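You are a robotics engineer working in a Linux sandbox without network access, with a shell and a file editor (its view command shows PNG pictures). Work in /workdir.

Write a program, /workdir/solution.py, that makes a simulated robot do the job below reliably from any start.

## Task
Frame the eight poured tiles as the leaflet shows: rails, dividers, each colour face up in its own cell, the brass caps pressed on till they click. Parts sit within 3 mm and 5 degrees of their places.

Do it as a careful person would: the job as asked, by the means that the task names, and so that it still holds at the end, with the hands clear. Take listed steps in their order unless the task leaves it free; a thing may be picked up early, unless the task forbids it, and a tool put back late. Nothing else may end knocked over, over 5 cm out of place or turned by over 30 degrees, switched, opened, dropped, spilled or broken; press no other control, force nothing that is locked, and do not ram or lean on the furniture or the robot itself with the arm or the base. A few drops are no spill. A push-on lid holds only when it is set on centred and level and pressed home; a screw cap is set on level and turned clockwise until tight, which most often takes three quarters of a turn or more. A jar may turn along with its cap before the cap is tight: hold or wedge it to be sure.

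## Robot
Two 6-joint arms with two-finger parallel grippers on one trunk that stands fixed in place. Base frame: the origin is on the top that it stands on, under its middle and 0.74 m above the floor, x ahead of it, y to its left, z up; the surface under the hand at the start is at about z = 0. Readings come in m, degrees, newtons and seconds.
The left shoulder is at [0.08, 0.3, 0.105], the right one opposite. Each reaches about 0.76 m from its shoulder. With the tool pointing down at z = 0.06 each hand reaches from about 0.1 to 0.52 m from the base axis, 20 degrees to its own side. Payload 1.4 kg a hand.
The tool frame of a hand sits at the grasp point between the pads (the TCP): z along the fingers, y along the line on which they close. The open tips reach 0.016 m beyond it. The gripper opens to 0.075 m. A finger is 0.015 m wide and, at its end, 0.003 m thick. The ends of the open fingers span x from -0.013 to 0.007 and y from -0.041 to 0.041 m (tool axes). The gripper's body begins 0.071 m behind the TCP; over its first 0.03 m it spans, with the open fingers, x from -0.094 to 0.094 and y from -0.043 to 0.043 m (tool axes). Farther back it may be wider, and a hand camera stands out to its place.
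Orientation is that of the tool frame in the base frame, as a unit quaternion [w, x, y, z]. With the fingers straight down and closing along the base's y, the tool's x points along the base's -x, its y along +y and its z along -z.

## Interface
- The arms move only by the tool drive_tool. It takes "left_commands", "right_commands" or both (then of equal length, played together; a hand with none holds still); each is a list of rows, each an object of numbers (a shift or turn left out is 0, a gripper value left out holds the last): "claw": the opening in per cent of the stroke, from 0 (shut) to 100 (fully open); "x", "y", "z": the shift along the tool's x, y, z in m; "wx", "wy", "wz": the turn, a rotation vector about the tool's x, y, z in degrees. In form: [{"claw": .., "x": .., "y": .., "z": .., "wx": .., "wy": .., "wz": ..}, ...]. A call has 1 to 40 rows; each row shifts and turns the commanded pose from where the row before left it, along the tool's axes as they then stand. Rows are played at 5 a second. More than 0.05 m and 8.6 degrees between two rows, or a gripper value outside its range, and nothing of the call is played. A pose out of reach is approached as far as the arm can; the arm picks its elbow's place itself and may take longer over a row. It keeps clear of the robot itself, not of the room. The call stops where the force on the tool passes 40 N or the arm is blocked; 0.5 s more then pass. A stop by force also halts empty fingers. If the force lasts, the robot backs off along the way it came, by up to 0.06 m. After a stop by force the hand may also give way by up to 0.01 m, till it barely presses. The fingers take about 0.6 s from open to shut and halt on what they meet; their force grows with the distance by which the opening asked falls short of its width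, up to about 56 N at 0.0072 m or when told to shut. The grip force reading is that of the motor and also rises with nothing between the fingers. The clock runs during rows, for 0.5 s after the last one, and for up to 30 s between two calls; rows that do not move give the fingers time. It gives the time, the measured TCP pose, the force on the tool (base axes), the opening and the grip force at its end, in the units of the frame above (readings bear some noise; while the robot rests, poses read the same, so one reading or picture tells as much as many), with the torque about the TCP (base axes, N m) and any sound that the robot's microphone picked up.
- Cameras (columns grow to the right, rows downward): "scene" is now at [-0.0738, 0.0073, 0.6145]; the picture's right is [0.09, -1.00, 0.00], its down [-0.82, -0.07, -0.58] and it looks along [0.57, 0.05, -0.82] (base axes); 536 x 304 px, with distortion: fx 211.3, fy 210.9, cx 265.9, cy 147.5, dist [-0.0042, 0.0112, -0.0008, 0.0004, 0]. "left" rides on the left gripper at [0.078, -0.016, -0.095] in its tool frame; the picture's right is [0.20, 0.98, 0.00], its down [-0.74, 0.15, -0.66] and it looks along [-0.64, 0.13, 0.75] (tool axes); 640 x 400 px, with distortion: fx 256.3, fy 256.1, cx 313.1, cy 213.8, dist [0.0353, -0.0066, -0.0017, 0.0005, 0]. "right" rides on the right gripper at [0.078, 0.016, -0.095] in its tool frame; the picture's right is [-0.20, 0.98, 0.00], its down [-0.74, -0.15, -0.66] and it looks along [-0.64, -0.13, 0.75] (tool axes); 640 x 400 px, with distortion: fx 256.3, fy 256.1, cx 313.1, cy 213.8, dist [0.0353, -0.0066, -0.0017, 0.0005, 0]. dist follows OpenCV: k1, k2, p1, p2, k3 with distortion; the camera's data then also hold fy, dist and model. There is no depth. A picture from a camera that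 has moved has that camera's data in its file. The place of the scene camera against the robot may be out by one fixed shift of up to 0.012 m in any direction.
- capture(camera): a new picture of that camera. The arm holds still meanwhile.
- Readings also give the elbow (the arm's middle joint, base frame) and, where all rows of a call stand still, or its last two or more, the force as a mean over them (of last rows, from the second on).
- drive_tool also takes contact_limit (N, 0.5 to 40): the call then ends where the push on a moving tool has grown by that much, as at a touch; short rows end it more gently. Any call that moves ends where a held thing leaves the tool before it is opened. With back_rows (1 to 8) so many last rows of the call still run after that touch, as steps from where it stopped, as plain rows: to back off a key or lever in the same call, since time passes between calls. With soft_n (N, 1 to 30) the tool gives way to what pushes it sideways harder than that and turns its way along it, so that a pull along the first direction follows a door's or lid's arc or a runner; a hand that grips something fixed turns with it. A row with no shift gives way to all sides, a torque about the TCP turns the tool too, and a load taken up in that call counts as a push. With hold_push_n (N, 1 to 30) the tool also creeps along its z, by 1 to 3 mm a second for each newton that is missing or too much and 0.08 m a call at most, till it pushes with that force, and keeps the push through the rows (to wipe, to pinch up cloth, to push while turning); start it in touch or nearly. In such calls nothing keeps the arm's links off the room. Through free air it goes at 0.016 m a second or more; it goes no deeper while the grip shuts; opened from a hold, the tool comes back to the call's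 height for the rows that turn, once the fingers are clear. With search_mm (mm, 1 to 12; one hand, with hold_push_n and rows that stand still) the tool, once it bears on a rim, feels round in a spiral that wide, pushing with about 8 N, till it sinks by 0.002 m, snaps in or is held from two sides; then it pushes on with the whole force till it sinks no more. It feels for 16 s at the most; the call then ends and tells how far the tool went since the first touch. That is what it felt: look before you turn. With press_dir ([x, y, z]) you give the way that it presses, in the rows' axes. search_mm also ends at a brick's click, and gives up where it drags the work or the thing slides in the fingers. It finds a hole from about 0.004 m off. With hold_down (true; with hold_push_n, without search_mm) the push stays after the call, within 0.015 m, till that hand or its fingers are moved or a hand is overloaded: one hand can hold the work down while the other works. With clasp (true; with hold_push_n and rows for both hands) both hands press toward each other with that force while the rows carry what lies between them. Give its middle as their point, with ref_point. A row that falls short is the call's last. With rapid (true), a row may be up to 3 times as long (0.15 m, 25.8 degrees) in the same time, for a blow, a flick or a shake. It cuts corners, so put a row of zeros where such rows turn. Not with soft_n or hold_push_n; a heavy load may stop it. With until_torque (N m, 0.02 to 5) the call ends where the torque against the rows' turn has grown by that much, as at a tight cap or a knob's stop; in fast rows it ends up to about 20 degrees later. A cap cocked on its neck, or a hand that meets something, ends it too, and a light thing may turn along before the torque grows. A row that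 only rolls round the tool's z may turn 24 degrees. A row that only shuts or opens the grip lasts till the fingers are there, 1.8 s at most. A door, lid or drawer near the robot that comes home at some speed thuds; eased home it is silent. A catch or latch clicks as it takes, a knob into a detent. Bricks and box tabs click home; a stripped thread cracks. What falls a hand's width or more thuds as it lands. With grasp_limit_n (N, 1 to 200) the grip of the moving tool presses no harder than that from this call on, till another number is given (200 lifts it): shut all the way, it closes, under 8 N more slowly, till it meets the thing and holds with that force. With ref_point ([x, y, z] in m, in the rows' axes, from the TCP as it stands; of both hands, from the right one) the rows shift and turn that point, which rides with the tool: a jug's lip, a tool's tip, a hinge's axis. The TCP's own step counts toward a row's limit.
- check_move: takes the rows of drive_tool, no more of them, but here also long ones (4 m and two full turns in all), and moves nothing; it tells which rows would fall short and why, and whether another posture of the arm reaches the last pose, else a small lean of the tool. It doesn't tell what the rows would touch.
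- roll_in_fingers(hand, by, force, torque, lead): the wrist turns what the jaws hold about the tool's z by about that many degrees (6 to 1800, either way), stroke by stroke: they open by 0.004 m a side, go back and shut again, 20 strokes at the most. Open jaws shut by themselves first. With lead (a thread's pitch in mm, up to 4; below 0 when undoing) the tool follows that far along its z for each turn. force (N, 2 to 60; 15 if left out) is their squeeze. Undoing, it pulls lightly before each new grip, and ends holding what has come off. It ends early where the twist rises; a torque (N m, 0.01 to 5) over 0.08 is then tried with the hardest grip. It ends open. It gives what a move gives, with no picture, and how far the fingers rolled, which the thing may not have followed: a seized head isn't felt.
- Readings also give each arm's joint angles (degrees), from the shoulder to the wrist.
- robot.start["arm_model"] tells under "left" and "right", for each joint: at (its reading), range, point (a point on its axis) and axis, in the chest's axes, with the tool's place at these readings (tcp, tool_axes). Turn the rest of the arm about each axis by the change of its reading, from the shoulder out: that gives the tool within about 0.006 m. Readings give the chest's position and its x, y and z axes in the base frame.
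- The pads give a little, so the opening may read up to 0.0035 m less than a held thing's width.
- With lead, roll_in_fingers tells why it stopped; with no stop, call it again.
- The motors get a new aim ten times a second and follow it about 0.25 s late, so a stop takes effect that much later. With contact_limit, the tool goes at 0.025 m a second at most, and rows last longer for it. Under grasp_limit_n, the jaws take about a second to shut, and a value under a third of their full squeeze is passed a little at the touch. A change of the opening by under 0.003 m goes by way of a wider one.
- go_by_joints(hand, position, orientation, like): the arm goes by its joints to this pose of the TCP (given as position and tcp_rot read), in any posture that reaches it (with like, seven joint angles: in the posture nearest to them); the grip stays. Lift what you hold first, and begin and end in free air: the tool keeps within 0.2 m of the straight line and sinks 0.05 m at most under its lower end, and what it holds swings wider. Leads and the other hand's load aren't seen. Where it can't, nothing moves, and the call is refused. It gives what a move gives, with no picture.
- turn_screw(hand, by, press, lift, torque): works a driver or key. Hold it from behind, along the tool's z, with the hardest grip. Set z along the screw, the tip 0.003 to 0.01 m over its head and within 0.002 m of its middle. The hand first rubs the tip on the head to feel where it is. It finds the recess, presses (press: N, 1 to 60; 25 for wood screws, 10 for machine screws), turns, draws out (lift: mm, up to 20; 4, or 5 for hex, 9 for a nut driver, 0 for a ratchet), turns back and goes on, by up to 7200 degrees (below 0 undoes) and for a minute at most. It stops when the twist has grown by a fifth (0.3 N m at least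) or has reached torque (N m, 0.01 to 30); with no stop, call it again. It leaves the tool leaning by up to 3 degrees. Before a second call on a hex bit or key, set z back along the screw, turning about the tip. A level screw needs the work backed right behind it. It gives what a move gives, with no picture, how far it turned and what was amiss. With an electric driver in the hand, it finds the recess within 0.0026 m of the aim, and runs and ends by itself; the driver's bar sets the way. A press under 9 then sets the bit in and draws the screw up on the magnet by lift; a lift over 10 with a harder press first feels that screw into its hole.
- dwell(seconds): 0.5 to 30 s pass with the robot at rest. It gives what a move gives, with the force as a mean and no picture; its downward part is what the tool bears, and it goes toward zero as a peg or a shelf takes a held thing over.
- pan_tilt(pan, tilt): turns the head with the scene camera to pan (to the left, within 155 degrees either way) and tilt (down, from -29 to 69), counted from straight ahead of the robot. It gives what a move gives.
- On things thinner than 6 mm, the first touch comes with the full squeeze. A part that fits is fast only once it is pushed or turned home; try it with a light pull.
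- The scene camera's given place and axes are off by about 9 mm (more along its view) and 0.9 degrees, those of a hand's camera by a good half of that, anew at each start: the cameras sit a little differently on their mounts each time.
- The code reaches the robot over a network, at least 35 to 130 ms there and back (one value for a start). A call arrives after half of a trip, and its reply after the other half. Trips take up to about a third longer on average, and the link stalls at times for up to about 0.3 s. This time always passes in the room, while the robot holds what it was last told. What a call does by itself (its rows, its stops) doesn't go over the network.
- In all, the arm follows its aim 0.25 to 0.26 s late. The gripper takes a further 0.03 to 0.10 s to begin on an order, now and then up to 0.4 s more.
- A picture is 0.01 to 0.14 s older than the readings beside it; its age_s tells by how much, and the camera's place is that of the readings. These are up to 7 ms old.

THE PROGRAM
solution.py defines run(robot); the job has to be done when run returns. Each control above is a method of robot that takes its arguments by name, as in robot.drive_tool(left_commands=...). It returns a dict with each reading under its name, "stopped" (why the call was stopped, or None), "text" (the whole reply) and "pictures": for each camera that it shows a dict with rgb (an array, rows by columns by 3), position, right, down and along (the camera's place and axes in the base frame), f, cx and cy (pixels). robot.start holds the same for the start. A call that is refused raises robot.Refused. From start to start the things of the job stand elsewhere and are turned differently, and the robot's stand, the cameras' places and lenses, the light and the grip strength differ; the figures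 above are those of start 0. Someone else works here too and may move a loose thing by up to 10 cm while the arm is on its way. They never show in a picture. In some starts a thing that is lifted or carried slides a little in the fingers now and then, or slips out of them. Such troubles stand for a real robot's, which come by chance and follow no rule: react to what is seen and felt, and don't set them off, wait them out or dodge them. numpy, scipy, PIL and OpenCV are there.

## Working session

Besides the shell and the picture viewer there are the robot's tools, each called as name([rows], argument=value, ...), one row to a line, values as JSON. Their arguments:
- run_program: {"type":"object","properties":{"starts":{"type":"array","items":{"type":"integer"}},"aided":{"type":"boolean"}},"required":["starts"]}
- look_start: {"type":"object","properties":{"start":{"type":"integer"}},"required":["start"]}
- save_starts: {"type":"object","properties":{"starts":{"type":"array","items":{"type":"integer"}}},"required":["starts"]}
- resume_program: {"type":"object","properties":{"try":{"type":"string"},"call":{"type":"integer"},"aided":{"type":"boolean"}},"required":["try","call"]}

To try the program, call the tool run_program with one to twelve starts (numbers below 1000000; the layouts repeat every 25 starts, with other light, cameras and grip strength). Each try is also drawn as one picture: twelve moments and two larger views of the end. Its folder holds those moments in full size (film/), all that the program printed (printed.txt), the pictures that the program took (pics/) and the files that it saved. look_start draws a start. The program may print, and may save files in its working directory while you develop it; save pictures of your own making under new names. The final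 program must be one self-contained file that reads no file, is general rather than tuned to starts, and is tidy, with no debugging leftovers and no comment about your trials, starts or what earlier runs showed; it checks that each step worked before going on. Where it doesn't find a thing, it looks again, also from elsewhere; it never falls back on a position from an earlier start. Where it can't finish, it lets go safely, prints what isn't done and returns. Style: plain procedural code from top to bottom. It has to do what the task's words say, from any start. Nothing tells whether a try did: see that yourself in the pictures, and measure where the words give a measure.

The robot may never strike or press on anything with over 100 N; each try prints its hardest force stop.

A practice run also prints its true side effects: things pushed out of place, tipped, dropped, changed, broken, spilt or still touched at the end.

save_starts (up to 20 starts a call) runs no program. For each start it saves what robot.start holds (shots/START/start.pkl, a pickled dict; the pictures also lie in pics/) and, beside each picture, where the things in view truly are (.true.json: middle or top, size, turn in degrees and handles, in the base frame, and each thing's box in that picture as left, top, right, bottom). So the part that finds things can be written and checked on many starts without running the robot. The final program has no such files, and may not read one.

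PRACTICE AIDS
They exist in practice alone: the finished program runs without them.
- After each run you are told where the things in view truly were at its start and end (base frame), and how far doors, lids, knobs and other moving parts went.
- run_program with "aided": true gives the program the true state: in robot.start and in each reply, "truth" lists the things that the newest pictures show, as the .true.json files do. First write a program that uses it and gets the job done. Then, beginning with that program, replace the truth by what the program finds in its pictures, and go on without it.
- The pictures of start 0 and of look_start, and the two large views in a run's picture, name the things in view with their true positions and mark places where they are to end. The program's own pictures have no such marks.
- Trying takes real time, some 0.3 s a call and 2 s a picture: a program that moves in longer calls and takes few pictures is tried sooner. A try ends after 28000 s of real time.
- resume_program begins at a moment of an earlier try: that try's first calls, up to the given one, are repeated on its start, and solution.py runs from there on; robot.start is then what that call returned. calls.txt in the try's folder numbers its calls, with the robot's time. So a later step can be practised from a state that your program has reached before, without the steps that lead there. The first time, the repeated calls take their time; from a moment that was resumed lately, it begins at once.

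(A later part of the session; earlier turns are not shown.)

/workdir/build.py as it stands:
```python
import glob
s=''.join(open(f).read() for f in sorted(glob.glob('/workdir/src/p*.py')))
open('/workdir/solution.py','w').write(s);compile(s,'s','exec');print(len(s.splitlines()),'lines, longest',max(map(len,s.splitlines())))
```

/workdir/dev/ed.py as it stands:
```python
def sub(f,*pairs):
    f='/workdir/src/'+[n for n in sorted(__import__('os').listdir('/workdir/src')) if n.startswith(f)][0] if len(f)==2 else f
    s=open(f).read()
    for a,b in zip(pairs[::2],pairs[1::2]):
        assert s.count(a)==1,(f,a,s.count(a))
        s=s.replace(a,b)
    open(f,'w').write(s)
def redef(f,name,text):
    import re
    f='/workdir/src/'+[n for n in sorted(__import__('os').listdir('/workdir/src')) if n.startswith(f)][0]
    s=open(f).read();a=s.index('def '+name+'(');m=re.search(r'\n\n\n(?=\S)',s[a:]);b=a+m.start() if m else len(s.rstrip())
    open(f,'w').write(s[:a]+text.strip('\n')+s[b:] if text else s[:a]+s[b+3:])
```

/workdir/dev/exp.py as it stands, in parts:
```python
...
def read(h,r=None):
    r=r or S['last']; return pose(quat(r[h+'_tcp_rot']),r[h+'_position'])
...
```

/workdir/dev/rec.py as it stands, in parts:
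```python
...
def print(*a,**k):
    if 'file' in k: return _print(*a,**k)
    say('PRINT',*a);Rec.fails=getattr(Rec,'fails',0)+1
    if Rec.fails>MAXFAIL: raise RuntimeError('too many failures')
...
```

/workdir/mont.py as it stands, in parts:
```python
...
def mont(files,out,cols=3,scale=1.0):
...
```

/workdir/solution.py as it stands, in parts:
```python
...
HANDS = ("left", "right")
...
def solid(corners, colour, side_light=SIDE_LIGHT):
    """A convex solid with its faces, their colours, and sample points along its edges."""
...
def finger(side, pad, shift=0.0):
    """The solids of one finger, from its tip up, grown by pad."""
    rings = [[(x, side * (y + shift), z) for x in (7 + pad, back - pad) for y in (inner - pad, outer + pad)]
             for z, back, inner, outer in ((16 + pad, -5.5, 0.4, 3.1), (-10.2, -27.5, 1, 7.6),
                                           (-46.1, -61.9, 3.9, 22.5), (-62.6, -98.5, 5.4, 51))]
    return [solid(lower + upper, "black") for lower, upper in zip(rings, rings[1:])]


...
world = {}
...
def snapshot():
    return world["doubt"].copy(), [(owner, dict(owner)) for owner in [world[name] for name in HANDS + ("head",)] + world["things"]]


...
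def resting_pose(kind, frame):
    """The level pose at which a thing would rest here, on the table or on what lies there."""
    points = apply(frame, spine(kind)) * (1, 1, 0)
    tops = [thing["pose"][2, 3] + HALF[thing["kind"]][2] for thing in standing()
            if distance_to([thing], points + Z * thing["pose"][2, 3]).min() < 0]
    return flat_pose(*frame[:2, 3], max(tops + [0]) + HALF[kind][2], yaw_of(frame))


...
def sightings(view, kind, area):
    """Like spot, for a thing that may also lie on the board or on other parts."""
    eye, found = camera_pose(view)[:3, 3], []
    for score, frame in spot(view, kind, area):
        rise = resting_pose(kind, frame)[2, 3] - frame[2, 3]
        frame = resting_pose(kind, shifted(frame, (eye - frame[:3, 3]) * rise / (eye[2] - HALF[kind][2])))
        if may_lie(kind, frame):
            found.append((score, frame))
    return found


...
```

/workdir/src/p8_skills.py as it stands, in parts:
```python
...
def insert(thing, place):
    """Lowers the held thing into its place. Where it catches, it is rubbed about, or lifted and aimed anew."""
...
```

```bash
cd /workdir; cat > dev/lint.py <<'E'
import ast,collections,builtins
s=open('/workdir/solution.py').read();T=ast.parse(s)
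loads=collections.Counter(n.id for n in ast.walk(T) if isinstance(n,ast.Name) and isinstance(n.ctx,ast.Load))
G=set()
for n in T.body:
    if isinstance(n,(ast.FunctionDef,ast.ClassDef)): G.add(n.name)
    elif isinstance(n,(ast.Import,ast.ImportFrom)): G|={a.asname or a.name for a in n.names}
    else: G|={m.id for m in ast.walk(n) if isinstance(m,ast.Name) and isinstance(m.ctx,ast.Store)}
print('unused globals',[g for g in G if not loads[g]])
for f in T.body:
    if isinstance(f,ast.FunctionDef):
        st={m.id for m in ast.walk(f) if isinstance(m,ast.Name) and isinstance(m.ctx,ast.Store)}|{a.arg for a in ast.walk(f) if isinstance(a,ast.arg)}|{m.name for m in ast.walk(f) if isinstance(m,ast.FunctionDef) and m is not f}|{m.name for m in ast.walk(f) if isinstance(m,ast.ExceptHandler) and m.name}
        ld={m.id for m in ast.walk(f) if isinstance(m,ast.Name) and isinstance(m.ctx,ast.Load)}
        if st-ld-{'_'}: print(f.name,'unused',st-ld-{'_'})
        u=ld-st-G-set(dir(builtins))
        if u: print(f.name,'undefined',u)
        if st&G-{'x','y','kind','size','colour'}: print(f.name,'shadows',st&G)
print([(i+1,len(l)) for i,l in enumerate(s.splitlines()) if len(l)>128])
E
python3 dev/lint.py
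```

```text
unused globals ['run']
finger shadows {'x', 'lower', 'side', 'y'}
find_mount shadows {'side'}
hand_masks shadows {'side'}
sightings shadows {'rise', 'kind'}
hand_balls shadows {'side'}
views_around shadows {'side'}
grasps shadows {'kind', 'side', 'x', 'y'}
flipping_grasps shadows {'side', 'kind'}
[(767, 131)]
```

```bash
cd /workdir; cat > /tmp/e.py <<'E'
exec(open('/workdir/dev/ed.py').read())
sub('p2','[solid(lower + upper, "black") for lower, upper in zip(rings, rings[1:])]','[solid(bottom + top, "black") for bottom, top in zip(rings, rings[1:])]')
sub('p4','rise = resting_pose(kind, frame)[2, 3] - frame[2, 3]','lift = resting_pose(kind, frame)[2, 3] - frame[2, 3]','(eye - frame[:3, 3]) * rise /','(eye - frame[:3, 3]) * lift /')
sub('p3','''    return world["doubt"].copy(), [(owner, dict(owner)) for owner in [world[name] for name in HANDS + ("head",)] + world["things"]]
''','''    owners = [world["left"], world["right"], world["head"]] + world["things"]
    return world["doubt"].copy(), [(owner, dict(owner)) for owner in owners]
''')
E
python3 /tmp/e.py && python3 build.py && python3 dev/lint.py; rm -rf runs/040*/view_*.pkl runs/040*/pics runs/039*/view_*.pkl runs/039*/pics; du -sh runs; head -c 600 solution.py
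```

```text
2329 lines, longest 128
unused globals ['run']
finger shadows {'y', 'x', 'side'}
find_mount shadows {'side'}
hand_masks shadows {'side'}
hand_balls shadows {'side'}
views_around shadows {'side'}
grasps shadows {'kind', 'y', 'x', 'side'}
flipping_grasps shadows {'kind', 'side'}
[]
2.9G	runs
"""Frames eight poured tiles with a two-armed robot.

One Kalman filter holds the poses of all parts and the errors of both arms. Every picture corrects it by
fitting the edges of the known shapes. Parts are picked and set in the leaflet's order, and each step is
checked in a picture. Lengths are in metres unless they are multiplied by MM.
"""
import itertools

import cv2
import numpy as np
from scipy.spatial import ConvexHull
from scipy.spatial.transform import Rotation

MM = 0.001
DEG = np.pi / 180
HANDS = ("left", "right")
X, Y, Z = np.eye(3)
DOWN = np.diag([-1.0, 1.0, -1.0])


class Failed
```

run_program(starts=[293,294,295,296,297,298,299,300,301,302,303,304])

```text
start 293: the program ran to its end; ended at 1421 s after 983 calls; force stops 0; side effects: none; picture: runs/041_start293/film.png
truly, at the start (base frame, m): long frame rail middle [0.513, 0.324, 0.006], turned -89.0 degrees; short frame rail middle [0.298, 0.125, 0.006], turned 0.0 degrees; long frame rail middle [0.196, 0.382, 0.006], turned -102.0 degrees; short frame rail middle [0.301, 0.084, 0.006], turned -180.0 degrees; long divider middle [0.248, -0.044, 0.005], turned -178.0 degrees; short divider middle [0.438, 0.058, 0.005], turned -54.0 degrees; short divider middle [0.569, -0.122, 0.005], turned 46.0 degrees; short divider middle [0.598, 0.092, 0.005], turned 42.0 degrees; teal poured tile middle [0.41, 0.751, 0.01], turned -140.0 degrees; gold poured tile middle [0.294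, 0.549, 0.01], turned -124.0 degrees; cream poured tile middle [0.524, 0.651, 0.01], turned -122.0 degrees; green poured tile middle [0.258, 0.704, 0.01], turned -91.0 degrees; blue poured tile middle [0.397, 0.661, 0.01], turned 12.0 degrees; purple poured tile middle [0.494, 0.54, 0.01], turned -91.0 degrees; pink poured tile middle [0.387, 0.555, 0.01], turned 121.0 degrees; red poured tile middle [0.093, 0.594, 0.01], turned 174.0 degrees
truly, at the end (base frame, m): long frame rail middle [0.433, 0.326, 0.019], turned 90.0 degrees; short frame rail middle [0.364, 0.459, 0.019], turned 0.0 degrees; long frame rail middle [0.294, 0.325, 0.019], turned -90.0 degrees; short frame rail middle [0.364, 0.192, 0.019], turned 180.0 degrees; long divider middle [0.364, 0.327, 0.018], turned -90.0 degrees; short divider middle [0.364, 0.391, 0.018], turned 1.0 degrees; short divider middle [0.364, 0.326, 0.018], turned 1.0 degrees; short divider middle [0.364, 0.263, 0.018], turned -179.0 degrees; teal poured tile middle [0.396, 0.422, 0.023], turned -90.0 degrees; gold poured tile middle [0.397, 0.358, 0.023], turned -90.0 degrees; cream poured tile middle [0.396, 0.295, 0.023], turned 180.0 degrees; green poured tile middle [0.396, 0.232, 0.023], turned -180.0 degrees; blue poured tile middle [0.333, 0.422, 0.023], turned 0.0 degrees; purple poured tile middle [0.331, 0.358, 0.023], turned -90.0 degrees; pink poured tile middle [0.331, 0.293, 0.023], turned 180.0 degrees; red poured tile middle [0.332, 0.229, 0.023], turned -1.0 degrees
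Trying again: the cap is not where it was
Trying again: the long divider has shifted
Trying again: the long divider has shifted
Trying again: the short divider has turned in the fingers

start 294: the program ran to its end; ended at 1235 s after 977 calls; force stops 0; side effects: none; picture: runs/041_start294/film.png
truly, at the start (base frame, m): long frame rail middle [0.51, 0.325, 0.006], turned -90.0 degrees; short frame rail middle [0.161, 0.154, 0.006], turned 0.0 degrees; long frame rail middle [0.236, 0.34, 0.006], turned -85.0 degrees; short frame rail middle [0.317, 0.066, 0.006], turned -32.0 degrees; long divider middle [0.223, -0.043, 0.005], turned 3.0 degrees; short divider middle [0.415, 0.088, 0.005], turned -90.0 degrees; short divider middle [0.477, 0.048, 0.005], turned -87.0 degrees; short divider middle [0.531, 0.089, 0.005], turned 82.0 degrees; teal poured tile middle [0.299, 0.543, 0.01], turned 145.0 degrees; gold poured tile middle [0.326, 0.636, 0.01], turned 173.0 degrees; cream poured tile middle [0.461, 0.697, 0.01], turned -177.0 degrees; blue poured tile middle [0.18, 0.618, 0.01], turned -127.0 degrees; purple poured tile middle [0.428, 0.525, 0.01], turned 86.0 degrees; pink poured tile middle [0.458, 0.617, 0.01], turned -169.0 degrees; red poured tile middle [0.246, 0.727, 0.01], turned 94.0 degrees; corner cap middle [0.588, 0.084, 0.007], turned 145.0 degrees
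truly, at the end (base frame, m): long frame rail middle [0.294, 0.326, 0.019], turned -90.0 degrees; short frame rail middle [0.363, 0.459, 0.019], turned 0.0 degrees; long frame rail middle [0.433, 0.326, 0.019], turned 90.0 degrees; short frame rail middle [0.364, 0.192, 0.019], turned 0.0 degrees; long divider middle [0.364, 0.327, 0.018], turned 90.0 degrees; short divider middle [0.364, 0.391, 0.018], turned 1.0 degrees; short divider middle [0.364, 0.263, 0.018], turned 0.0 degrees; short divider middle [0.364, 0.326, 0.023], turned -180.0 degrees; teal poured tile middle [0.397, 0.423, 0.023], turned 91.0 degrees; gold poured tile middle [0.396, 0.36, 0.023], turned -179.0 degrees; cream poured tile middle [0.396, 0.294, 0.023], turned -179.0 degrees; green poured tile middle [0.395, 0.229, 0.023], turned -90.0 degrees; blue poured tile middle [0.331, 0.422, 0.023], turned -90.0 degrees; purple poured tile middle [0.331, 0.359, 0.023], turned 91.0 degrees; pink poured tile middle [0.332, 0.294, 0.023], turned -179.0 degrees; red poured tile middle [0.33, 0.229, 0.023], turned 90.0 degrees
Trying again: the cap slipped out
Trying again: there is no way to take the cap on its side

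start 295: the program ran to its end; ended at 952 s after 729 calls; force stops 0; side effects: none; picture: runs/041_start295/film.png
truly, at the start (base frame, m): long frame rail middle [0.51, 0.025, 0.006], turned -90.0 degrees; short frame rail middle [0.15, -0.044, 0.006], turned 94.0 degrees; long frame rail middle [0.23, 0.025, 0.006], turned -84.0 degrees; short frame rail middle [0.18, -0.197, 0.006], turned 153.0 degrees; long divider middle [0.343, -0.285, 0.005], turned 0.0 degrees; short divider middle [0.359, -0.209, 0.005], turned -77.0 degrees; short divider middle [0.459, -0.202, 0.005], turned 74.0 degrees; short divider middle [0.501, -0.331, 0.005], turned -161.0 degrees; teal poured tile middle [0.411, 0.31, 0.01], turned 10.0 degrees; gold poured tile middle [0.295, 0.305, 0.01], turned 163.0 degrees; cream poured tile middle [0.501, 0.218, 0.01], turned -103.0 degrees; green poured tile middle [0.194, 0.281, 0.01], turned -32.0 degrees; blue poured tile middle [0.257, 0.395, 0.01], turned 52.0 degrees; purple poured tile middle [0.529, 0.355, 0.01], turned 163.0 degrees; pink poured tile middle [0.408, 0.409, 0.01], turned 99.0 degrees; red poured tile middle [0.363, 0.223, 0.01], turned -148.0 degrees
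truly, at the end (base frame, m): long frame rail middle [0.294, 0.026, 0.019], turned -90.0 degrees; short frame rail middle [0.363, 0.159, 0.019], turned 180.0 degrees; long frame rail middle [0.433, 0.026, 0.019], turned -90.0 degrees; short frame rail middle [0.364, -0.108, 0.019], turned -180.0 degrees; long divider middle [0.363, 0.027, 0.018], turned 90.0 degrees; short divider middle [0.363, 0.091, 0.018], turned 0.0 degrees; short divider middle [0.363, -0.037, 0.018], turned 0.0 degrees; short divider middle [0.363, 0.027, 0.018], turned -180.0 degrees; teal poured tile middle [0.396, 0.123, 0.023], turned 90.0 degrees; gold poured tile middle [0.396, 0.059, 0.023], turned -180.0 degrees; cream poured tile middle [0.395, -0.005, 0.023], turned 0.0 degrees; green poured tile middle [0.394, -0.071, 0.023], turned -90.0 degrees; blue poured tile middle [0.33, 0.123, 0.023], turned 90.0 degrees; purple poured tile middle [0.33, 0.059, 0.023], turned -180.0 degrees; pink poured tile middle [0.331, -0.005, 0.023], turned 180.0 degrees; red poured tile middle [0.331, -0.07, 0.023], turned -90.0 degrees
Trying again: the long rail is not where it was
Trying again: the long divider has shifted

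start 296: the program ran to its end; ended at 936 s after 709 calls; force stops 0; side effects: none; picture: runs/041_start296/film.png
truly, at the start (base frame, m): long frame rail middle [0.512, -0.069, 0.006], turned -91.0 degrees; short frame rail middle [0.182, -0.15, 0.006], turned 85.0 degrees; long frame rail middle [0.24, -0.019, 0.006], turned -90.0 degrees; short frame rail middle [0.206, -0.375, 0.006], turned -122.0 degrees; long divider middle [0.454, -0.444, 0.005], turned -1.0 degrees; short divider middle [0.637, -0.36, 0.005], turned 96.0 degrees; short divider middle [0.522, -0.272, 0.005], turned -2.0 degrees; short divider middle [0.405, -0.343, 0.005], turned -89.0 degrees; teal poured tile middle [0.435, 0.337, 0.01], turned -170.0 degrees; gold poured tile middle [0.156, 0.018, 0.01], turned -36.0 degrees; cream poured tile middle [0.348, 0.212, 0.01], turned -138.0 degrees; green poured tile middle [0.275, 0.326, 0.01], turned -109.0 degrees; blue poured tile middle [0.449, 0.203, 0.01], turned -16.0 degrees; purple poured tile middle [0.24, 0.216, 0.01], turned -59.0 degrees; pink poured tile middle [0.068, 0.121, 0.01], turned 90.0 degrees; red poured tile middle [0.558, 0.272, 0.01], turned 102.0 degrees
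truly, at the end (base frame, m): long frame rail middle [0.293, -0.075, 0.019], turned -90.0 degrees; short frame rail middle [0.362, -0.208, 0.019], turned 0.0 degrees; long frame rail middle [0.432, -0.074, 0.019], turned -90.0 degrees; short frame rail middle [0.363, 0.059, 0.019], turned 0.0 degrees; long divider middle [0.363, -0.073, 0.018], turned 90.0 degrees; short divider middle [0.363, -0.074, 0.018], turned 0.0 degrees; short divider middle [0.363, -0.137, 0.018], turned -1.0 degrees; short divider middle [0.363, -0.01, 0.018], turned 0.0 degrees; teal poured tile middle [0.395, 0.022, 0.023], turned -90.0 degrees; gold poured tile middle [0.395, -0.042, 0.023], turned 90.0 degrees; cream poured tile middle [0.396, -0.106, 0.023], turned -90.0 degrees; green poured tile middle [0.396, -0.171, 0.023], turned 90.0 degrees; blue poured tile middle [0.331, 0.022, 0.023], turned 90.0 degrees; purple poured tile middle [0.331, -0.043, 0.023], turned 0.0 degrees; pink poured tile middle [0.33, -0.105, 0.023], turned 89.0 degrees; red poured tile middle [0.331, -0.17, 0.023], turned 0.0 degrees
Trying again: the long rail is not where it was
Trying again: the blue slipped out

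start 297: the program ran to its end; ended at 836 s after 642 calls; force stops 0; side effects: none; picture: runs/041_start297/film.png
truly, at the start (base frame, m): long frame rail middle [0.511, 0.013, 0.006], turned -88.0 degrees; short frame rail middle [0.409, -0.335, 0.006], turned -166.0 degrees; long frame rail middle [0.179, 0.014, 0.006], turned -100.0 degrees; short frame rail middle [0.3, -0.22, 0.006], turned 8.0 degrees; long divider middle [0.343, -0.285, 0.005], turned 0.0 degrees; short divider middle [0.426, -0.211, 0.005], turned -87.0 degrees; short divider middle [0.458, -0.212, 0.005], turned -90.0 degrees; short divider middle [0.526, -0.379, 0.005], turned -97.0 degrees; teal poured tile middle [0.388, 0.242, 0.01], turned 115.0 degrees; gold poured tile middle [0.276, 0.226, 0.01], turned -136.0 degrees; cream poured tile middle [0.485, 0.442, 0.01], turned 51.0 degrees; green poured tile middle [0.266, 0.458, 0.01], turned 61.0 degrees; blue poured tile middle [0.302, 0.333, 0.01], turned 6.0 degrees; purple poured tile middle [0.501, 0.345, 0.01], turned 130.0 degrees; pink poured tile middle [0.487, 0.235, 0.01], turned -111.0 degrees; red poured tile middle [0.153, 0.226, 0.01], turned -135.0 degrees
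truly, at the end (base frame, m): long frame rail middle [0.294, 0.025, 0.019], turned -90.0 degrees; short frame rail middle [0.364, -0.108, 0.019], turned 180.0 degrees; long frame rail middle [0.433, 0.026, 0.019], turned -90.0 degrees; short frame rail middle [0.364, 0.158, 0.019], turned 0.0 degrees; long divider middle [0.363, 0.025, 0.018], turned 89.0 degrees; short divider middle [0.363, -0.039, 0.018], turned 1.0 degrees; short divider middle [0.364, 0.09, 0.018], turned 0.0 degrees; short divider middle [0.363, 0.026, 0.018], turned 1.0 degrees; teal poured tile middle [0.396, 0.122, 0.023], turned 180.0 degrees; gold poured tile middle [0.397, 0.059, 0.023], turned -90.0 degrees; cream poured tile middle [0.397, -0.005, 0.023], turned 91.0 degrees; green poured tile middle [0.395, -0.071, 0.023], turned 90.0 degrees; blue poured tile middle [0.33, 0.122, 0.023], turned 89.0 degrees; purple poured tile middle [0.332, 0.058, 0.023], turned 180.0 degrees; pink poured tile middle [0.33, -0.008, 0.023], turned -90.0 degrees; red poured tile middle [0.331, -0.071, 0.023], turned 89.0 degrees
Trying again: the short rail slipped out

start 298: the program ran to its end; ended at 960 s after 723 calls; force stops 0; side effects: none; picture: runs/041_start298/film.png
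truly, at the start (base frame, m): long frame rail middle [0.495, -0.061, 0.006], turned -90.0 degrees; short frame rail middle [0.138, -0.12, 0.006], turned -141.0 degrees; long frame rail middle [0.249, -0.013, 0.006], turned -93.0 degrees; short frame rail middle [0.252, -0.277, 0.006], turned -2.0 degrees; long divider middle [0.315, -0.381, 0.005], turned -10.0 degrees; short divider middle [0.422, -0.264, 0.005], turned -87.0 degrees; short divider middle [0.471, -0.284, 0.005], turned -71.0 degrees; short divider middle [0.59, -0.333, 0.005], turned 68.0 degrees; teal poured tile middle [0.255, 0.334, 0.01], turned -78.0 degrees; gold poured tile middle [0.308, 0.21, 0.01], turned 59.0 degrees; cream poured tile middle [0.664, 0.315, 0.01], turned -167.0 degrees; green poured tile middle [0.141, 0.006, 0.01], turned 152.0 degrees; blue poured tile middle [0.429, 0.351, 0.01], turned -157.0 degrees; purple poured tile middle [0.386, 0.26, 0.01], turned -84.0 degrees; pink poured tile middle [0.214, 0.254, 0.01], turned -93.0 degrees; red poured tile middle [0.487, 0.177, 0.01], turned -80.0 degrees
truly, at the end (base frame, m): long frame rail middle [0.293, -0.025, 0.019], turned -90.0 degrees; short frame rail middle [0.363, 0.109, 0.019], turned 0.0 degrees; long frame rail middle [0.432, -0.024, 0.019], turned -90.0 degrees; short frame rail middle [0.363, -0.158, 0.019], turned 0.0 degrees; long divider middle [0.363, -0.025, 0.018], turned 90.0 degrees; short divider middle [0.363, 0.039, 0.018], turned 1.0 degrees; short divider middle [0.363, -0.09, 0.018], turned 1.0 degrees; short divider middle [0.363, -0.025, 0.018], turned 0.0 degrees; teal poured tile middle [0.396, 0.072, 0.023], turned 0.0 degrees; gold poured tile middle [0.395, 0.007, 0.023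], turned -178.0 degrees; cream poured tile middle [0.396, -0.056, 0.023], turned -179.0 degrees; green poured tile middle [0.395, -0.121, 0.023], turned -179.0 degrees; blue poured tile middle [0.329, 0.072, 0.023], turned -90.0 degrees; purple poured tile middle [0.331, 0.006, 0.023], turned 0.0 degrees; pink poured tile middle [0.33, -0.056, 0.023], turned 0.0 degrees; red poured tile middle [0.329, -0.122, 0.023], turned 0.0 degrees

start 299: the program ran to its end; ended at 867 s after 641 calls; force stops 0; side effects: none; picture: runs/041_start299/film.png
truly, at the start (base frame, m): long frame rail middle [0.507, 0.006, 0.006], turned -88.0 degrees; short frame rail middle [0.277, -0.344, 0.006], turned 5.0 degrees; long frame rail middle [0.151, 0.027, 0.006], turned 107.0 degrees; short frame rail middle [0.167, -0.205, 0.006], turned -2.0 degrees; long divider middle [0.331, -0.3, 0.005], turned -1.0 degrees; short divider middle [0.599, -0.204, 0.005], turned 76.0 degrees; short divider middle [0.471, -0.217, 0.005], turned 49.0 degrees; short divider middle [0.527, -0.33, 0.005], turned 13.0 degrees; teal poured tile middle [0.394, 0.427, 0.01], turned 140.0 degrees; gold poured tile middle [0.493, 0.3, 0.01], turned -84.0 degrees; cream poured tile middle [0.607, 0.359, 0.01], turned 21.0 degrees; green poured tile middle [0.362, 0.263, 0.01], turned -93.0 degrees; blue poured tile middle [0.226, 0.398, 0.01], turned 121.0 degrees; purple poured tile middle [0.489, 0.219, 0.01], turned 115.0 degrees; pink poured tile middle [0.244, 0.252, 0.01], turned 77.0 degrees; red poured tile middle [0.03, 0.132, 0.01], turned -154.0 degrees
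truly, at the end (base frame, m): long frame rail middle [0.294, 0.024, 0.019], turned -90.0 degrees; short frame rail middle [0.364, -0.109, 0.019], turned 0.0 degrees; long frame rail middle [0.433, 0.024, 0.019], turned 90.0 degrees; short frame rail middle [0.363, 0.157, 0.019], turned -180.0 degrees; long divider middle [0.363, 0.025, 0.018], turned 90.0 degrees; short divider middle [0.363, -0.039, 0.018], turned 1.0 degrees; short divider middle [0.363, 0.089, 0.018], turned 0.0 degrees; short divider middle [0.364, 0.025, 0.018], turned 0.0 degrees; teal poured tile middle [0.395, 0.12, 0.023], turned 180.0 degrees; gold poured tile middle [0.396, 0.058, 0.023], turned -180.0 degrees; cream poured tile middle [0.397, -0.007, 0.023], turned 0.0 degrees; green poured tile middle [0.396, -0.07, 0.023], turned 0.0 degrees; blue poured tile middle [0.331, 0.12, 0.023], turned -180.0 degrees; purple poured tile middle [0.33, 0.058, 0.023], turned 90.0 degrees; pink poured tile middle [0.33, -0.007, 0.023], turned 180.0 degrees; red poured tile middle [0.331, -0.071, 0.023], turned 0.0 degrees
Trying again: the cap is not where it was

start 300: the program ran to its end; ended at 827 s after 596 calls; force stops 0; side effects: none; picture: runs/041_start300/film.png
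truly, at the start (base frame, m): long frame rail middle [0.497, 0.035, 0.006], turned -89.0 degrees; short frame rail middle [0.295, -0.173, 0.006], turned -3.0 degrees; long frame rail middle [0.17, 0.032, 0.006], turned 75.0 degrees; short frame rail middle [0.285, -0.236, 0.006], turned 9.0 degrees; long divider middle [0.343, -0.285, 0.005], turned 0.0 degrees; short divider middle [0.411, -0.212, 0.005], turned -99.0 degrees; short divider middle [0.577, -0.308, 0.005], turned 64.0 degrees; short divider middle [0.442, -0.348, 0.005], turned -9.0 degrees; teal poured tile middle [0.199, 0.361, 0.01], turned 114.0 degrees; gold poured tile middle [0.272, 0.451, 0.01], turned 80.0 degrees; cream poured tile middle [0.499, 0.243, 0.01], turned 92.0 degrees; green poured tile middle [0.251, 0.245, 0.01], turned -167.0 degrees; blue poured tile middle [0.581, 0.399, 0.01], turned -179.0 degrees; purple poured tile middle [0.464, 0.356, 0.01], turned 129.0 degrees; pink poured tile middle [0.175, 0.246, 0.01], turned -6.0 degrees; red poured tile middle [0.358, 0.282, 0.01], turned -170.0 degrees
truly, at the end (base frame, m): long frame rail middle [0.293, 0.025, 0.019], turned -90.0 degrees; short frame rail middle [0.362, 0.158, 0.019], turned 0.0 degrees; long frame rail middle [0.432, 0.025, 0.019], turned 90.0 degrees; short frame rail middle [0.364, -0.108, 0.019], turned 0.0 degrees; long divider middle [0.362, 0.025, 0.018], turned 90.0 degrees; short divider middle [0.362, 0.088, 0.018], turned -179.0 degrees; short divider middle [0.362, -0.039, 0.018], turned 0.0 degrees; short divider middle [0.363, 0.025, 0.018], turned 1.0 degrees; teal poured tile middle [0.394, 0.121, 0.023], turned 0.0 degrees; gold poured tile middle [0.394, 0.058, 0.023], turned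 90.0 degrees; cream poured tile middle [0.396, -0.007, 0.023], turned 89.0 degrees; green poured tile middle [0.394, -0.071, 0.023], turned -90.0 degrees; blue poured tile middle [0.33, 0.121, 0.023], turned 180.0 degrees; purple poured tile middle [0.33, 0.057, 0.023], turned -180.0 degrees; pink poured tile middle [0.331, -0.008, 0.023], turned -89.0 degrees; red poured tile middle [0.33, -0.072, 0.023], turned -90.0 degrees
Trying again: the long rail is not under the fingers
Trying again: the short divider is not under the fingers

start 301: the program ran to its end; ended at 1162 s after 842 calls; force stops 0; side effects: none; picture: runs/041_start301/film.png
truly, at the start (base frame, m): long frame rail middle [0.515, -0.053, 0.006], turned -90.0 degrees; short frame rail middle [0.272, -0.262, 0.006], turned -6.0 degrees; long frame rail middle [0.144, -0.134, 0.006], turned -95.0 degrees; short frame rail middle [0.309, -0.325, 0.006], turned 9.0 degrees; long divider middle [0.389, -0.417, 0.005], turned -3.0 degrees; short divider middle [0.437, -0.326, 0.005], turned -67.0 degrees; short divider middle [0.566, -0.508, 0.005], turned 55.0 degrees; short divider middle [0.578, -0.275, 0.005], turned 13.0 degrees; teal poured tile middle [0.275, 0.215, 0.01], turned 104.0 degrees; gold poured tile middle [0.593, 0.256, 0.01], turned 109.0 degrees; cream poured tile middle [0.404, 0.241, 0.01], turned 173.0 degrees; green poured tile middle [0.054, 0.163, 0.01], turned -64.0 degrees; blue poured tile middle [0.357, 0.161, 0.01], turned -34.0 degrees; purple poured tile middle [0.114, 0.083, 0.01], turned 90.0 degrees; pink poured tile middle [0.219, -0.042, 0.01], turned 94.0 degrees; red poured tile middle [0.347, 0.335, 0.01], turned -160.0 degrees
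truly, at the end (base frame, m): long frame rail middle [0.294, -0.076, 0.019], turned -90.0 degrees; short frame rail middle [0.364, -0.209, 0.019], turned 0.0 degrees; long frame rail middle [0.433, -0.075, 0.019], turned -90.0 degrees; short frame rail middle [0.362, 0.058, 0.019], turned 0.0 degrees; long divider middle [0.363, -0.075, 0.018], turned 91.0 degrees; short divider middle [0.362, -0.012, 0.018], turned 1.0 degrees; short divider middle [0.363, -0.075, 0.018], turned -178.0 degrees; short divider middle [0.364, -0.139, 0.018], turned 3.0 degrees; teal poured tile middle [0.395, 0.02, 0.023], turned -180.0 degrees; gold poured tile middle [0.395, -0.043, 0.023], turned -179.0 degrees; cream poured tile middle [0.395, -0.106, 0.023], turned -87.0 degrees; green poured tile middle [0.396, -0.172, 0.023], turned 1.0 degrees; blue poured tile middle [0.329, 0.02, 0.023], turned 90.0 degrees; purple poured tile middle [0.33, -0.044, 0.023], turned -89.0 degrees; pink poured tile middle [0.331, -0.107, 0.023], turned -180.0 degrees; red poured tile middle [0.331, -0.172, 0.023], turned -88.0 degrees
Trying again: the right arm stopped: stopped in row 8 (right hand): the held thing left the tool; the commanded pose is now the measured one
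Trying again: the long rail slipped out
Trying again: the red does not go in

start 302: the program ran to its end; ended at 958 s after 700 calls; force stops 0; side effects: none; picture: runs/041_start302/film.png
truly, at the start (base frame, m): long frame rail middle [0.504, -0.146, 0.006], turned -90.0 degrees; short frame rail middle [0.336, -0.377, 0.006], turned 5.0 degrees; long frame rail middle [0.24, -0.165, 0.006], turned -96.0 degrees; short frame rail middle [0.151, -0.421, 0.006], turned -17.0 degrees; long divider middle [0.343, -0.485, 0.005], turned 0.0 degrees; short divider middle [0.51, -0.433, 0.005], turned -108.0 degrees; short divider middle [0.492, -0.556, 0.005], turned -179.0 degrees; short divider middle [0.64, -0.51, 0.005], turned -165.0 degrees; teal poured tile middle [0.462, 0.128, 0.01], turned 97.0 degrees; gold poured tile middle [0.241, 0.083, 0.01], turned 39.0 degrees; cream poured tile middle [0.588, 0.217, 0.01], turned -20.0 degrees; green poured tile middle [0.12, -0.022, 0.01], turned 143.0 degrees; blue poured tile middle [0.145, -0.18, 0.01], turned -44.0 degrees; purple poured tile middle [0.369, 0.191, 0.01], turned -157.0 degrees; pink poured tile middle [0.141, 0.194, 0.01], turned -23.0 degrees; red poured tile middle [0.383, 0.052, 0.01], turned 64.0 degrees
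truly, at the end (base frame, m): long frame rail middle [0.294, -0.176, 0.019], turned -90.0 degrees; short frame rail middle [0.364, -0.042, 0.019], turned 0.0 degrees; long frame rail middle [0.433, -0.176, 0.019], turned -90.0 degrees; short frame rail middle [0.364, -0.309, 0.019], turned 0.0 degrees; long divider middle [0.363, -0.176, 0.018], turned 90.0 degrees; short divider middle [0.364, -0.111, 0.018], turned 180.0 degrees; short divider middle [0.363, -0.176, 0.018], turned 179.0 degrees; short divider middle [0.363, -0.24, 0.018], turned -180.0 degrees; teal poured tile middle [0.396, -0.079, 0.023], turned -180.0 degrees; gold poured tile middle [0.395, -0.145, 0.023], turned 0.0 degrees; cream poured tile middle [0.396, -0.208, 0.023], turned -90.0 degrees; green poured tile middle [0.395, -0.272, 0.023], turned 91.0 degrees; blue poured tile middle [0.332, -0.08, 0.023], turned 90.0 degrees; purple poured tile middle [0.331, -0.144, 0.023], turned -90.0 degrees; pink poured tile middle [0.331, -0.208, 0.023], turned 180.0 degrees; red poured tile middle [0.33, -0.272, 0.023], turned 0.0 degrees
Trying again: the short divider is not under the fingers

start 303: the program ran to its end; ended at 839 s after 638 calls; force stops 0; side effects: none; picture: runs/041_start303/film.png
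truly, at the start (base frame, m): long frame rail middle [0.504, 0.055, 0.006], turned -89.0 degrees; short frame rail middle [0.212, -0.173, 0.006], turned -15.0 degrees; long frame rail middle [0.225, 0.026, 0.006], turned -83.0 degrees; short frame rail middle [0.26, -0.242, 0.006], turned 1.0 degrees; long divider middle [0.343, -0.285, 0.005], turned 0.0 degrees; short divider middle [0.661, -0.278, 0.005], turned -175.0 degrees; short divider middle [0.442, -0.204, 0.005], turned -33.0 degrees; short divider middle [0.592, -0.175, 0.005], turned 179.0 degrees; teal poured tile middle [0.469, 0.386, 0.01], turned 56.0 degrees; gold poured tile middle [0.145, 0.247, 0.01], turned -175.0 degrees; cream poured tile middle [0.61, 0.364, 0.01], turned 157.0 degrees; green poured tile middle [0.229, 0.217, 0.01], turned -74.0 degrees; blue poured tile middle [0.405, 0.249, 0.01], turned -108.0 degrees; purple poured tile middle [0.484, 0.263, 0.01], turned -109.0 degrees; pink poured tile middle [0.326, 0.347, 0.01], turned -93.0 degrees; red poured tile middle [0.343, 0.475, 0.01], turned -42.0 degrees
truly, at the end (base frame, m): long frame rail middle [0.294, 0.025, 0.019], turned -90.0 degrees; short frame rail middle [0.363, 0.158, 0.019], turned 0.0 degrees; long frame rail middle [0.433, 0.025, 0.019], turned -90.0 degrees; short frame rail middle [0.364, -0.109, 0.019], turned 0.0 degrees; long divider middle [0.364, 0.026, 0.018], turned 90.0 degrees; short divider middle [0.363, -0.038, 0.018], turned -180.0 degrees; short divider middle [0.364, 0.09, 0.018], turned 0.0 degrees; short divider middle [0.364, 0.025, 0.018], turned -180.0 degrees; teal poured tile middle [0.396, 0.122, 0.023], turned 1.0 degrees; gold poured tile middle [0.395, 0.058, 0.023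], turned 90.0 degrees; cream poured tile middle [0.396, -0.006, 0.023], turned 180.0 degrees; green poured tile middle [0.395, -0.072, 0.023], turned 0.0 degrees; blue poured tile middle [0.331, 0.122, 0.023], turned 0.0 degrees; purple poured tile middle [0.332, 0.057, 0.023], turned -1.0 degrees; pink poured tile middle [0.332, -0.006, 0.023], turned 0.0 degrees; red poured tile middle [0.331, -0.07, 0.023], turned 0.0 degrees
Trying again: the fingers did not get down around the gold

start 304: the program ran to its end; ended at 1188 s after 837 calls; force stops 0; side effects: none; picture: runs/041_start304/film.png
truly, at the start (base frame, m): long frame rail middle [0.498, -0.103, 0.006], turned -91.0 degrees; short frame rail middle [0.26, -0.292, 0.006], turned 8.0 degrees; long frame rail middle [0.152, -0.037, 0.006], turned -97.0 degrees; short frame rail middle [0.214, -0.147, 0.006], turned -92.0 degrees; long divider middle [0.33, -0.375, 0.005], turned 2.0 degrees; short divider middle [0.441, -0.305, 0.005], turned 171.0 degrees; short divider middle [0.46, -0.43, 0.005], turned -169.0 degrees; short divider middle [0.605, -0.359, 0.005], turned 72.0 degrees; teal poured tile middle [0.501, 0.17, 0.01], turned 84.0 degrees; gold poured tile middle [0.292, 0.333, 0.01], turned 121.0 degrees; cream poured tile middle [0.429, 0.259, 0.01], turned -61.0 degrees; green poured tile middle [0.424, 0.136, 0.01], turned 17.0 degrees; blue poured tile middle [0.333, 0.23, 0.01], turned -67.0 degrees; purple poured tile middle [0.246, 0.125, 0.01], turned -102.0 degrees; pink poured tile middle [0.125, 0.178, 0.01], turned -151.0 degrees; red poured tile middle [0.46, 0.35, 0.01], turned -130.0 degrees
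truly, at the end (base frame, m): long frame rail middle [0.433, -0.075, 0.019], turned -90.0 degrees; short frame rail middle [0.364, -0.208, 0.019], turned 0.0 degrees; long frame rail middle [0.294, -0.075, 0.019], turned -90.0 degrees; short frame rail middle [0.363, 0.058, 0.019], turned 180.0 degrees; long divider middle [0.364, -0.075, 0.018], turned 90.0 degrees; short divider middle [0.364, -0.012, 0.018], turned -180.0 degrees; short divider middle [0.364, -0.139, 0.018], turned 180.0 degrees; short divider middle [0.364, -0.076, 0.018], turned 180.0 degrees; teal poured tile middle [0.396, 0.021, 0.023], turned 180.0 degrees; gold poured tile middle [0.396, -0.043, 0.023], turned -180.0 degrees; cream poured tile middle [0.397, -0.107, 0.023], turned 0.0 degrees; green poured tile middle [0.395, -0.171, 0.023], turned 0.0 degrees; blue poured tile middle [0.331, 0.02, 0.023], turned 0.0 degrees; purple poured tile middle [0.33, -0.043, 0.023], turned 0.0 degrees; pink poured tile middle [0.332, -0.108, 0.023], turned -90.0 degrees; red poured tile middle [0.33, -0.17, 0.023], turned -180.0 degrees
Trying again: the cap is not under the fingers
Trying again: the cap is not under the fingers
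Trying again: the fingers missed the short divider
Trying again: the short divider is not where it was
Trying again: the left arm can't reach that far
```

```bash
cd /workdir; ls runs/041_start294 runs/041_start294/film; ls runs/041_start294/pics | wc -l;  ls runs/041_start294/pics | tail -8; tail -5 runs/041_start294/calls.txt | cut -c1-200
```

```text
runs/041_start294:
calls.txt
film
film.png
pics
printed.txt
solution.py

runs/041_start294/film:
00_0s.png
01_33s.png
02_98s.png
03_139s.png
04_196s.png
05_281s.png
06_434s.png
07_607s.png
08_748s.png
09_874s.png
10_1078s.png
11_1235s.png
626
990_left.json
990_left.png
992_left.json
992_left.png
994_left.json
994_left.png
997_left.json
997_left.png
973 1227.5 s drive_tool
974 1227.5 s capture
975 1229.4 s drive_tool
976 1229.5 s capture
977 1235.1 s drive_tool
```

View /workdir/runs/041_start294/film.png

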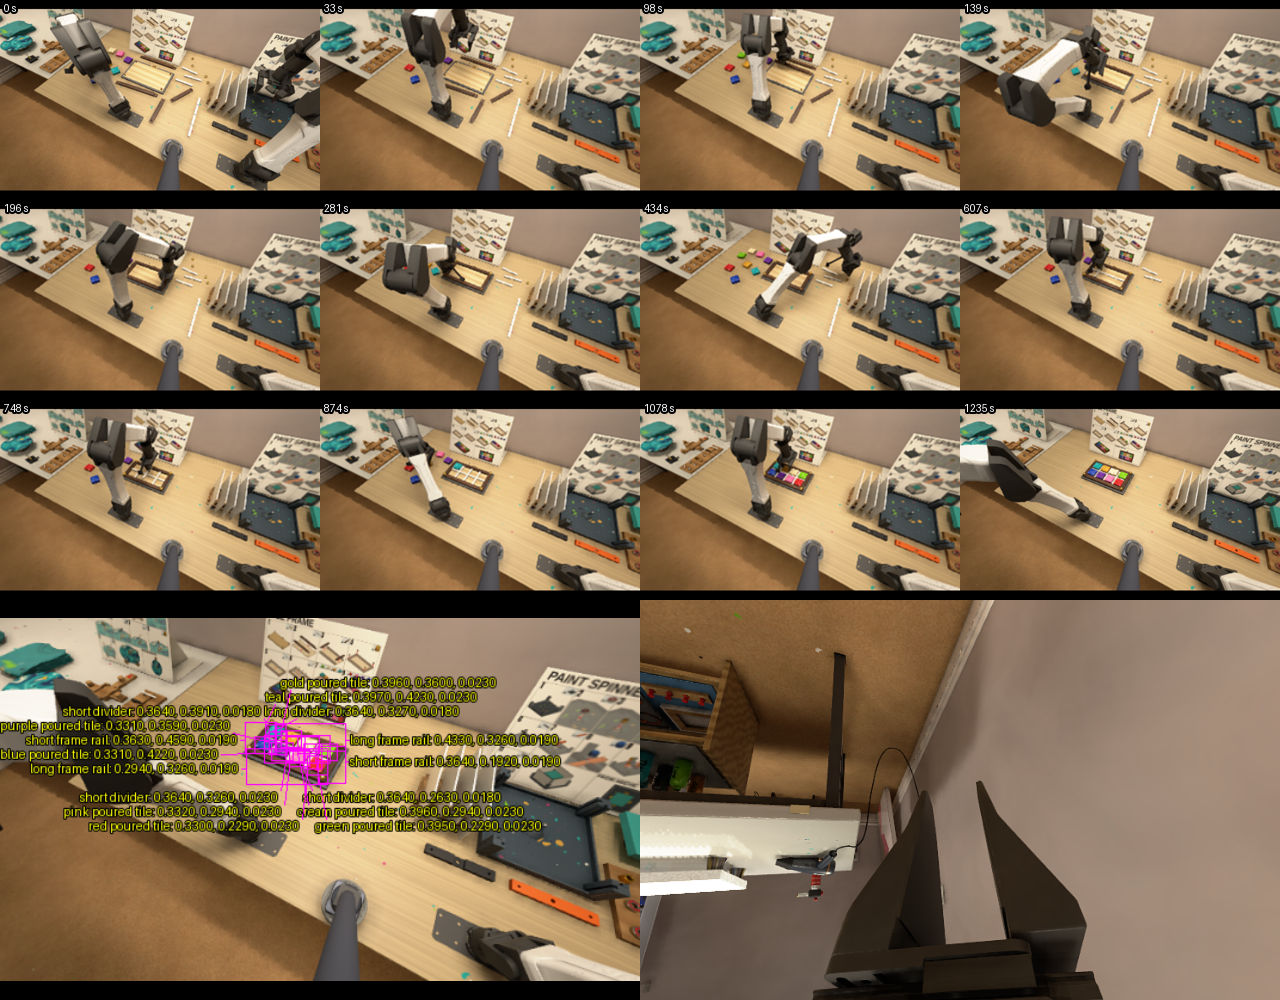

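```bash
cd /workdir; cat mont.py; awk '$2>690 && $2<900 && /capture/ {printf "%s:%d ", $1,$2}' runs/041_start294/calls.txt; echo; ls runs/041_start294/pics/*.png | sed 's/.*\///;s/_.*//' | awk '$1>520 && $1<760' | tr '\n' ' '; cat runs/041_start294/pics/997_left.json | head -c 600
```

```text
import sys,cv2,numpy as np
def mont(files,out,cols=3,scale=1.0):
    ims=[]
    for f in files:
        im=cv2.imread(f) if isinstance(f,str) else f
        im=cv2.resize(im,None,fx=scale,fy=scale,interpolation=cv2.INTER_CUBIC if scale>1 else cv2.INTER_AREA) if scale!=1 else im.copy()
        if isinstance(f,str): cv2.putText(im,f.split('/')[-1][:-4],(4,14),0,.5,(0,0,255),1)
        ims.append(im)
    H=max(i.shape[0] for i in ims);W=max(i.shape[1] for i in ims)
    ims=[cv2.copyMakeBorder(i,0,H-i.shape[0],0,W-i.shape[1],0) for i in ims]
    while len(ims)%cols: ims.append(np.zeros_like(ims[0]))
    cv2.imwrite(out,np.vstack([np.hstack(ims[r:r+cols]) for r in range(0,len(ims),cols)]))
if __name__=='__main__':
    mont(sys.argv[3:],'/workdir/pics/m.png',int(sys.argv[1]),float(sys.argv[2]))
457:699 461:708 466:714 469:719 472:722 477:726 479:729 486:737 489:740 494:744 496:747 499:749 502:752 506:760 510:763 513:766 517:774 521:782 524:784 527:787 532:797 536:806 539:808 542:811 546:819 549:821 553:827 558:834 561:839 564:841 569:845 571:849 573:850 576:853 579:856 582:859 586:862 589:867 592:870 597:875 599:879 601:880 604:883 608:887 611:891 614:893 620:899 
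524 526 533 536 541 544 547 550 554 558 561 565 569 572 576 581 585 588 591 595 598 602 608 611 614 619 621 623 626 629 632 636 639 642 648 650 652 655 659 662 665 671 673 675 678 681 684 688 692 695 702 704 706 709 712 715 719 722 725 730 732 734 737 740 744 748 751 754 759 {"position": [0.2952, 0.2671, 0.1657], "right": [-0.2315, 0.9726, -0.0218], "down": [0.5659, 0.1529, 0.8102], "along": [0.7914, 0.1752, -0.5858], "f": 256.3, "cx": 313.1, "cy": 213.8, "fy": 256.1, "dist": [0.0353, -0.0066, -0.0017, 0.0005, 0], "model": "radial", "age_s": 0.021}
```

```bash
cd /workdir; P=runs/041_start294/pics; python3 mont.py 4 0.6 $(ls $P/*.png | awk -F/ '{n=$NF+0; if(n>=547 && n<=598) print}'); cp pics/m.png pics/a.png; python3 mont.py 2 1.2 $P/994_left.png $P/997_left.png; cp pics/m.png pics/b.png
```

```text
(no output)
```

View /workdir/pics/a.png

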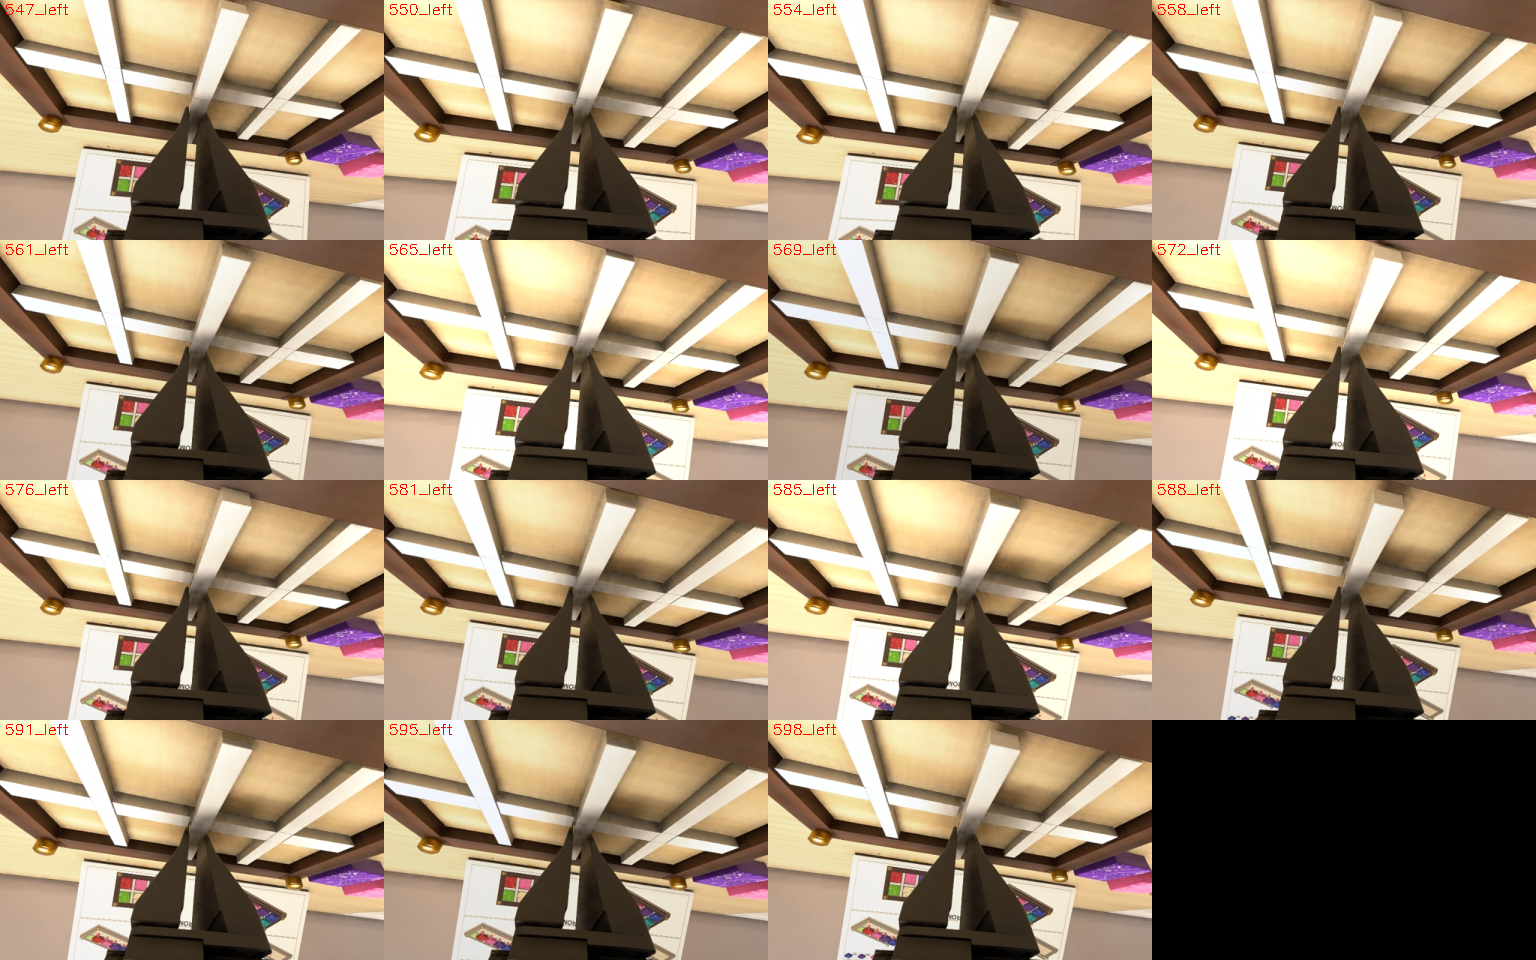

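View /workdir/pics/b.png

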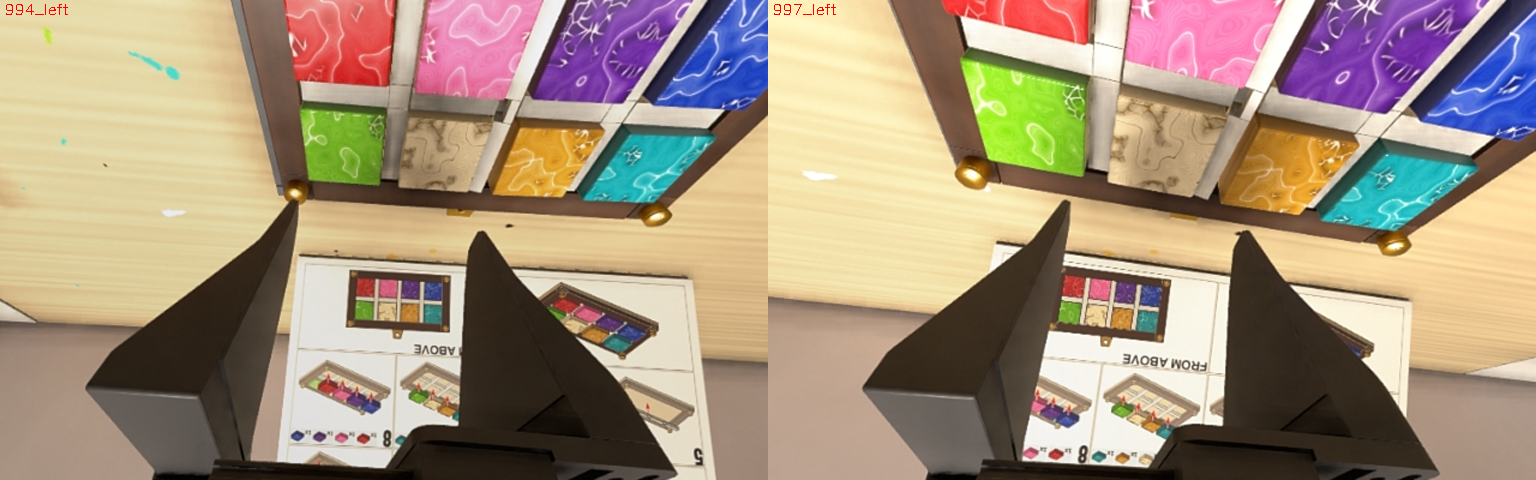

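```bash
cd /workdir; cat > /tmp/z.py <<'E'
import cv2,glob,sys
sys.path.insert(0,'/workdir')
from mont import mont
P='/workdir/runs/041_start294/pics/'
def c(n,x0,y0,x1,y1): 
    im=cv2.imread(glob.glob(P+f'{n}_*.png')[0])[y0:y1,x0:x1];im=cv2.resize(im,(760,int(760*(y1-y0)/(x1-x0))),interpolation=cv2.INTER_CUBIC);cv2.putText(im,str(n),(4,20),0,.7,(0,0,255),2);return im
mont([c(997,300,10,500,160),c(994,330,10,530,160)],'/workdir/pics/b.png',2)
E
python3 /tmp/z.py; P=runs/041_start294/pics; python3 mont.py 4 0.6 $(ls $P/*.png | awk -F/ '{n=$NF+0; if(n>=516 && n<=544 || n>=602 && n<=626) print}'); cp pics/m.png pics/a.png
```

```text
(no output)
```

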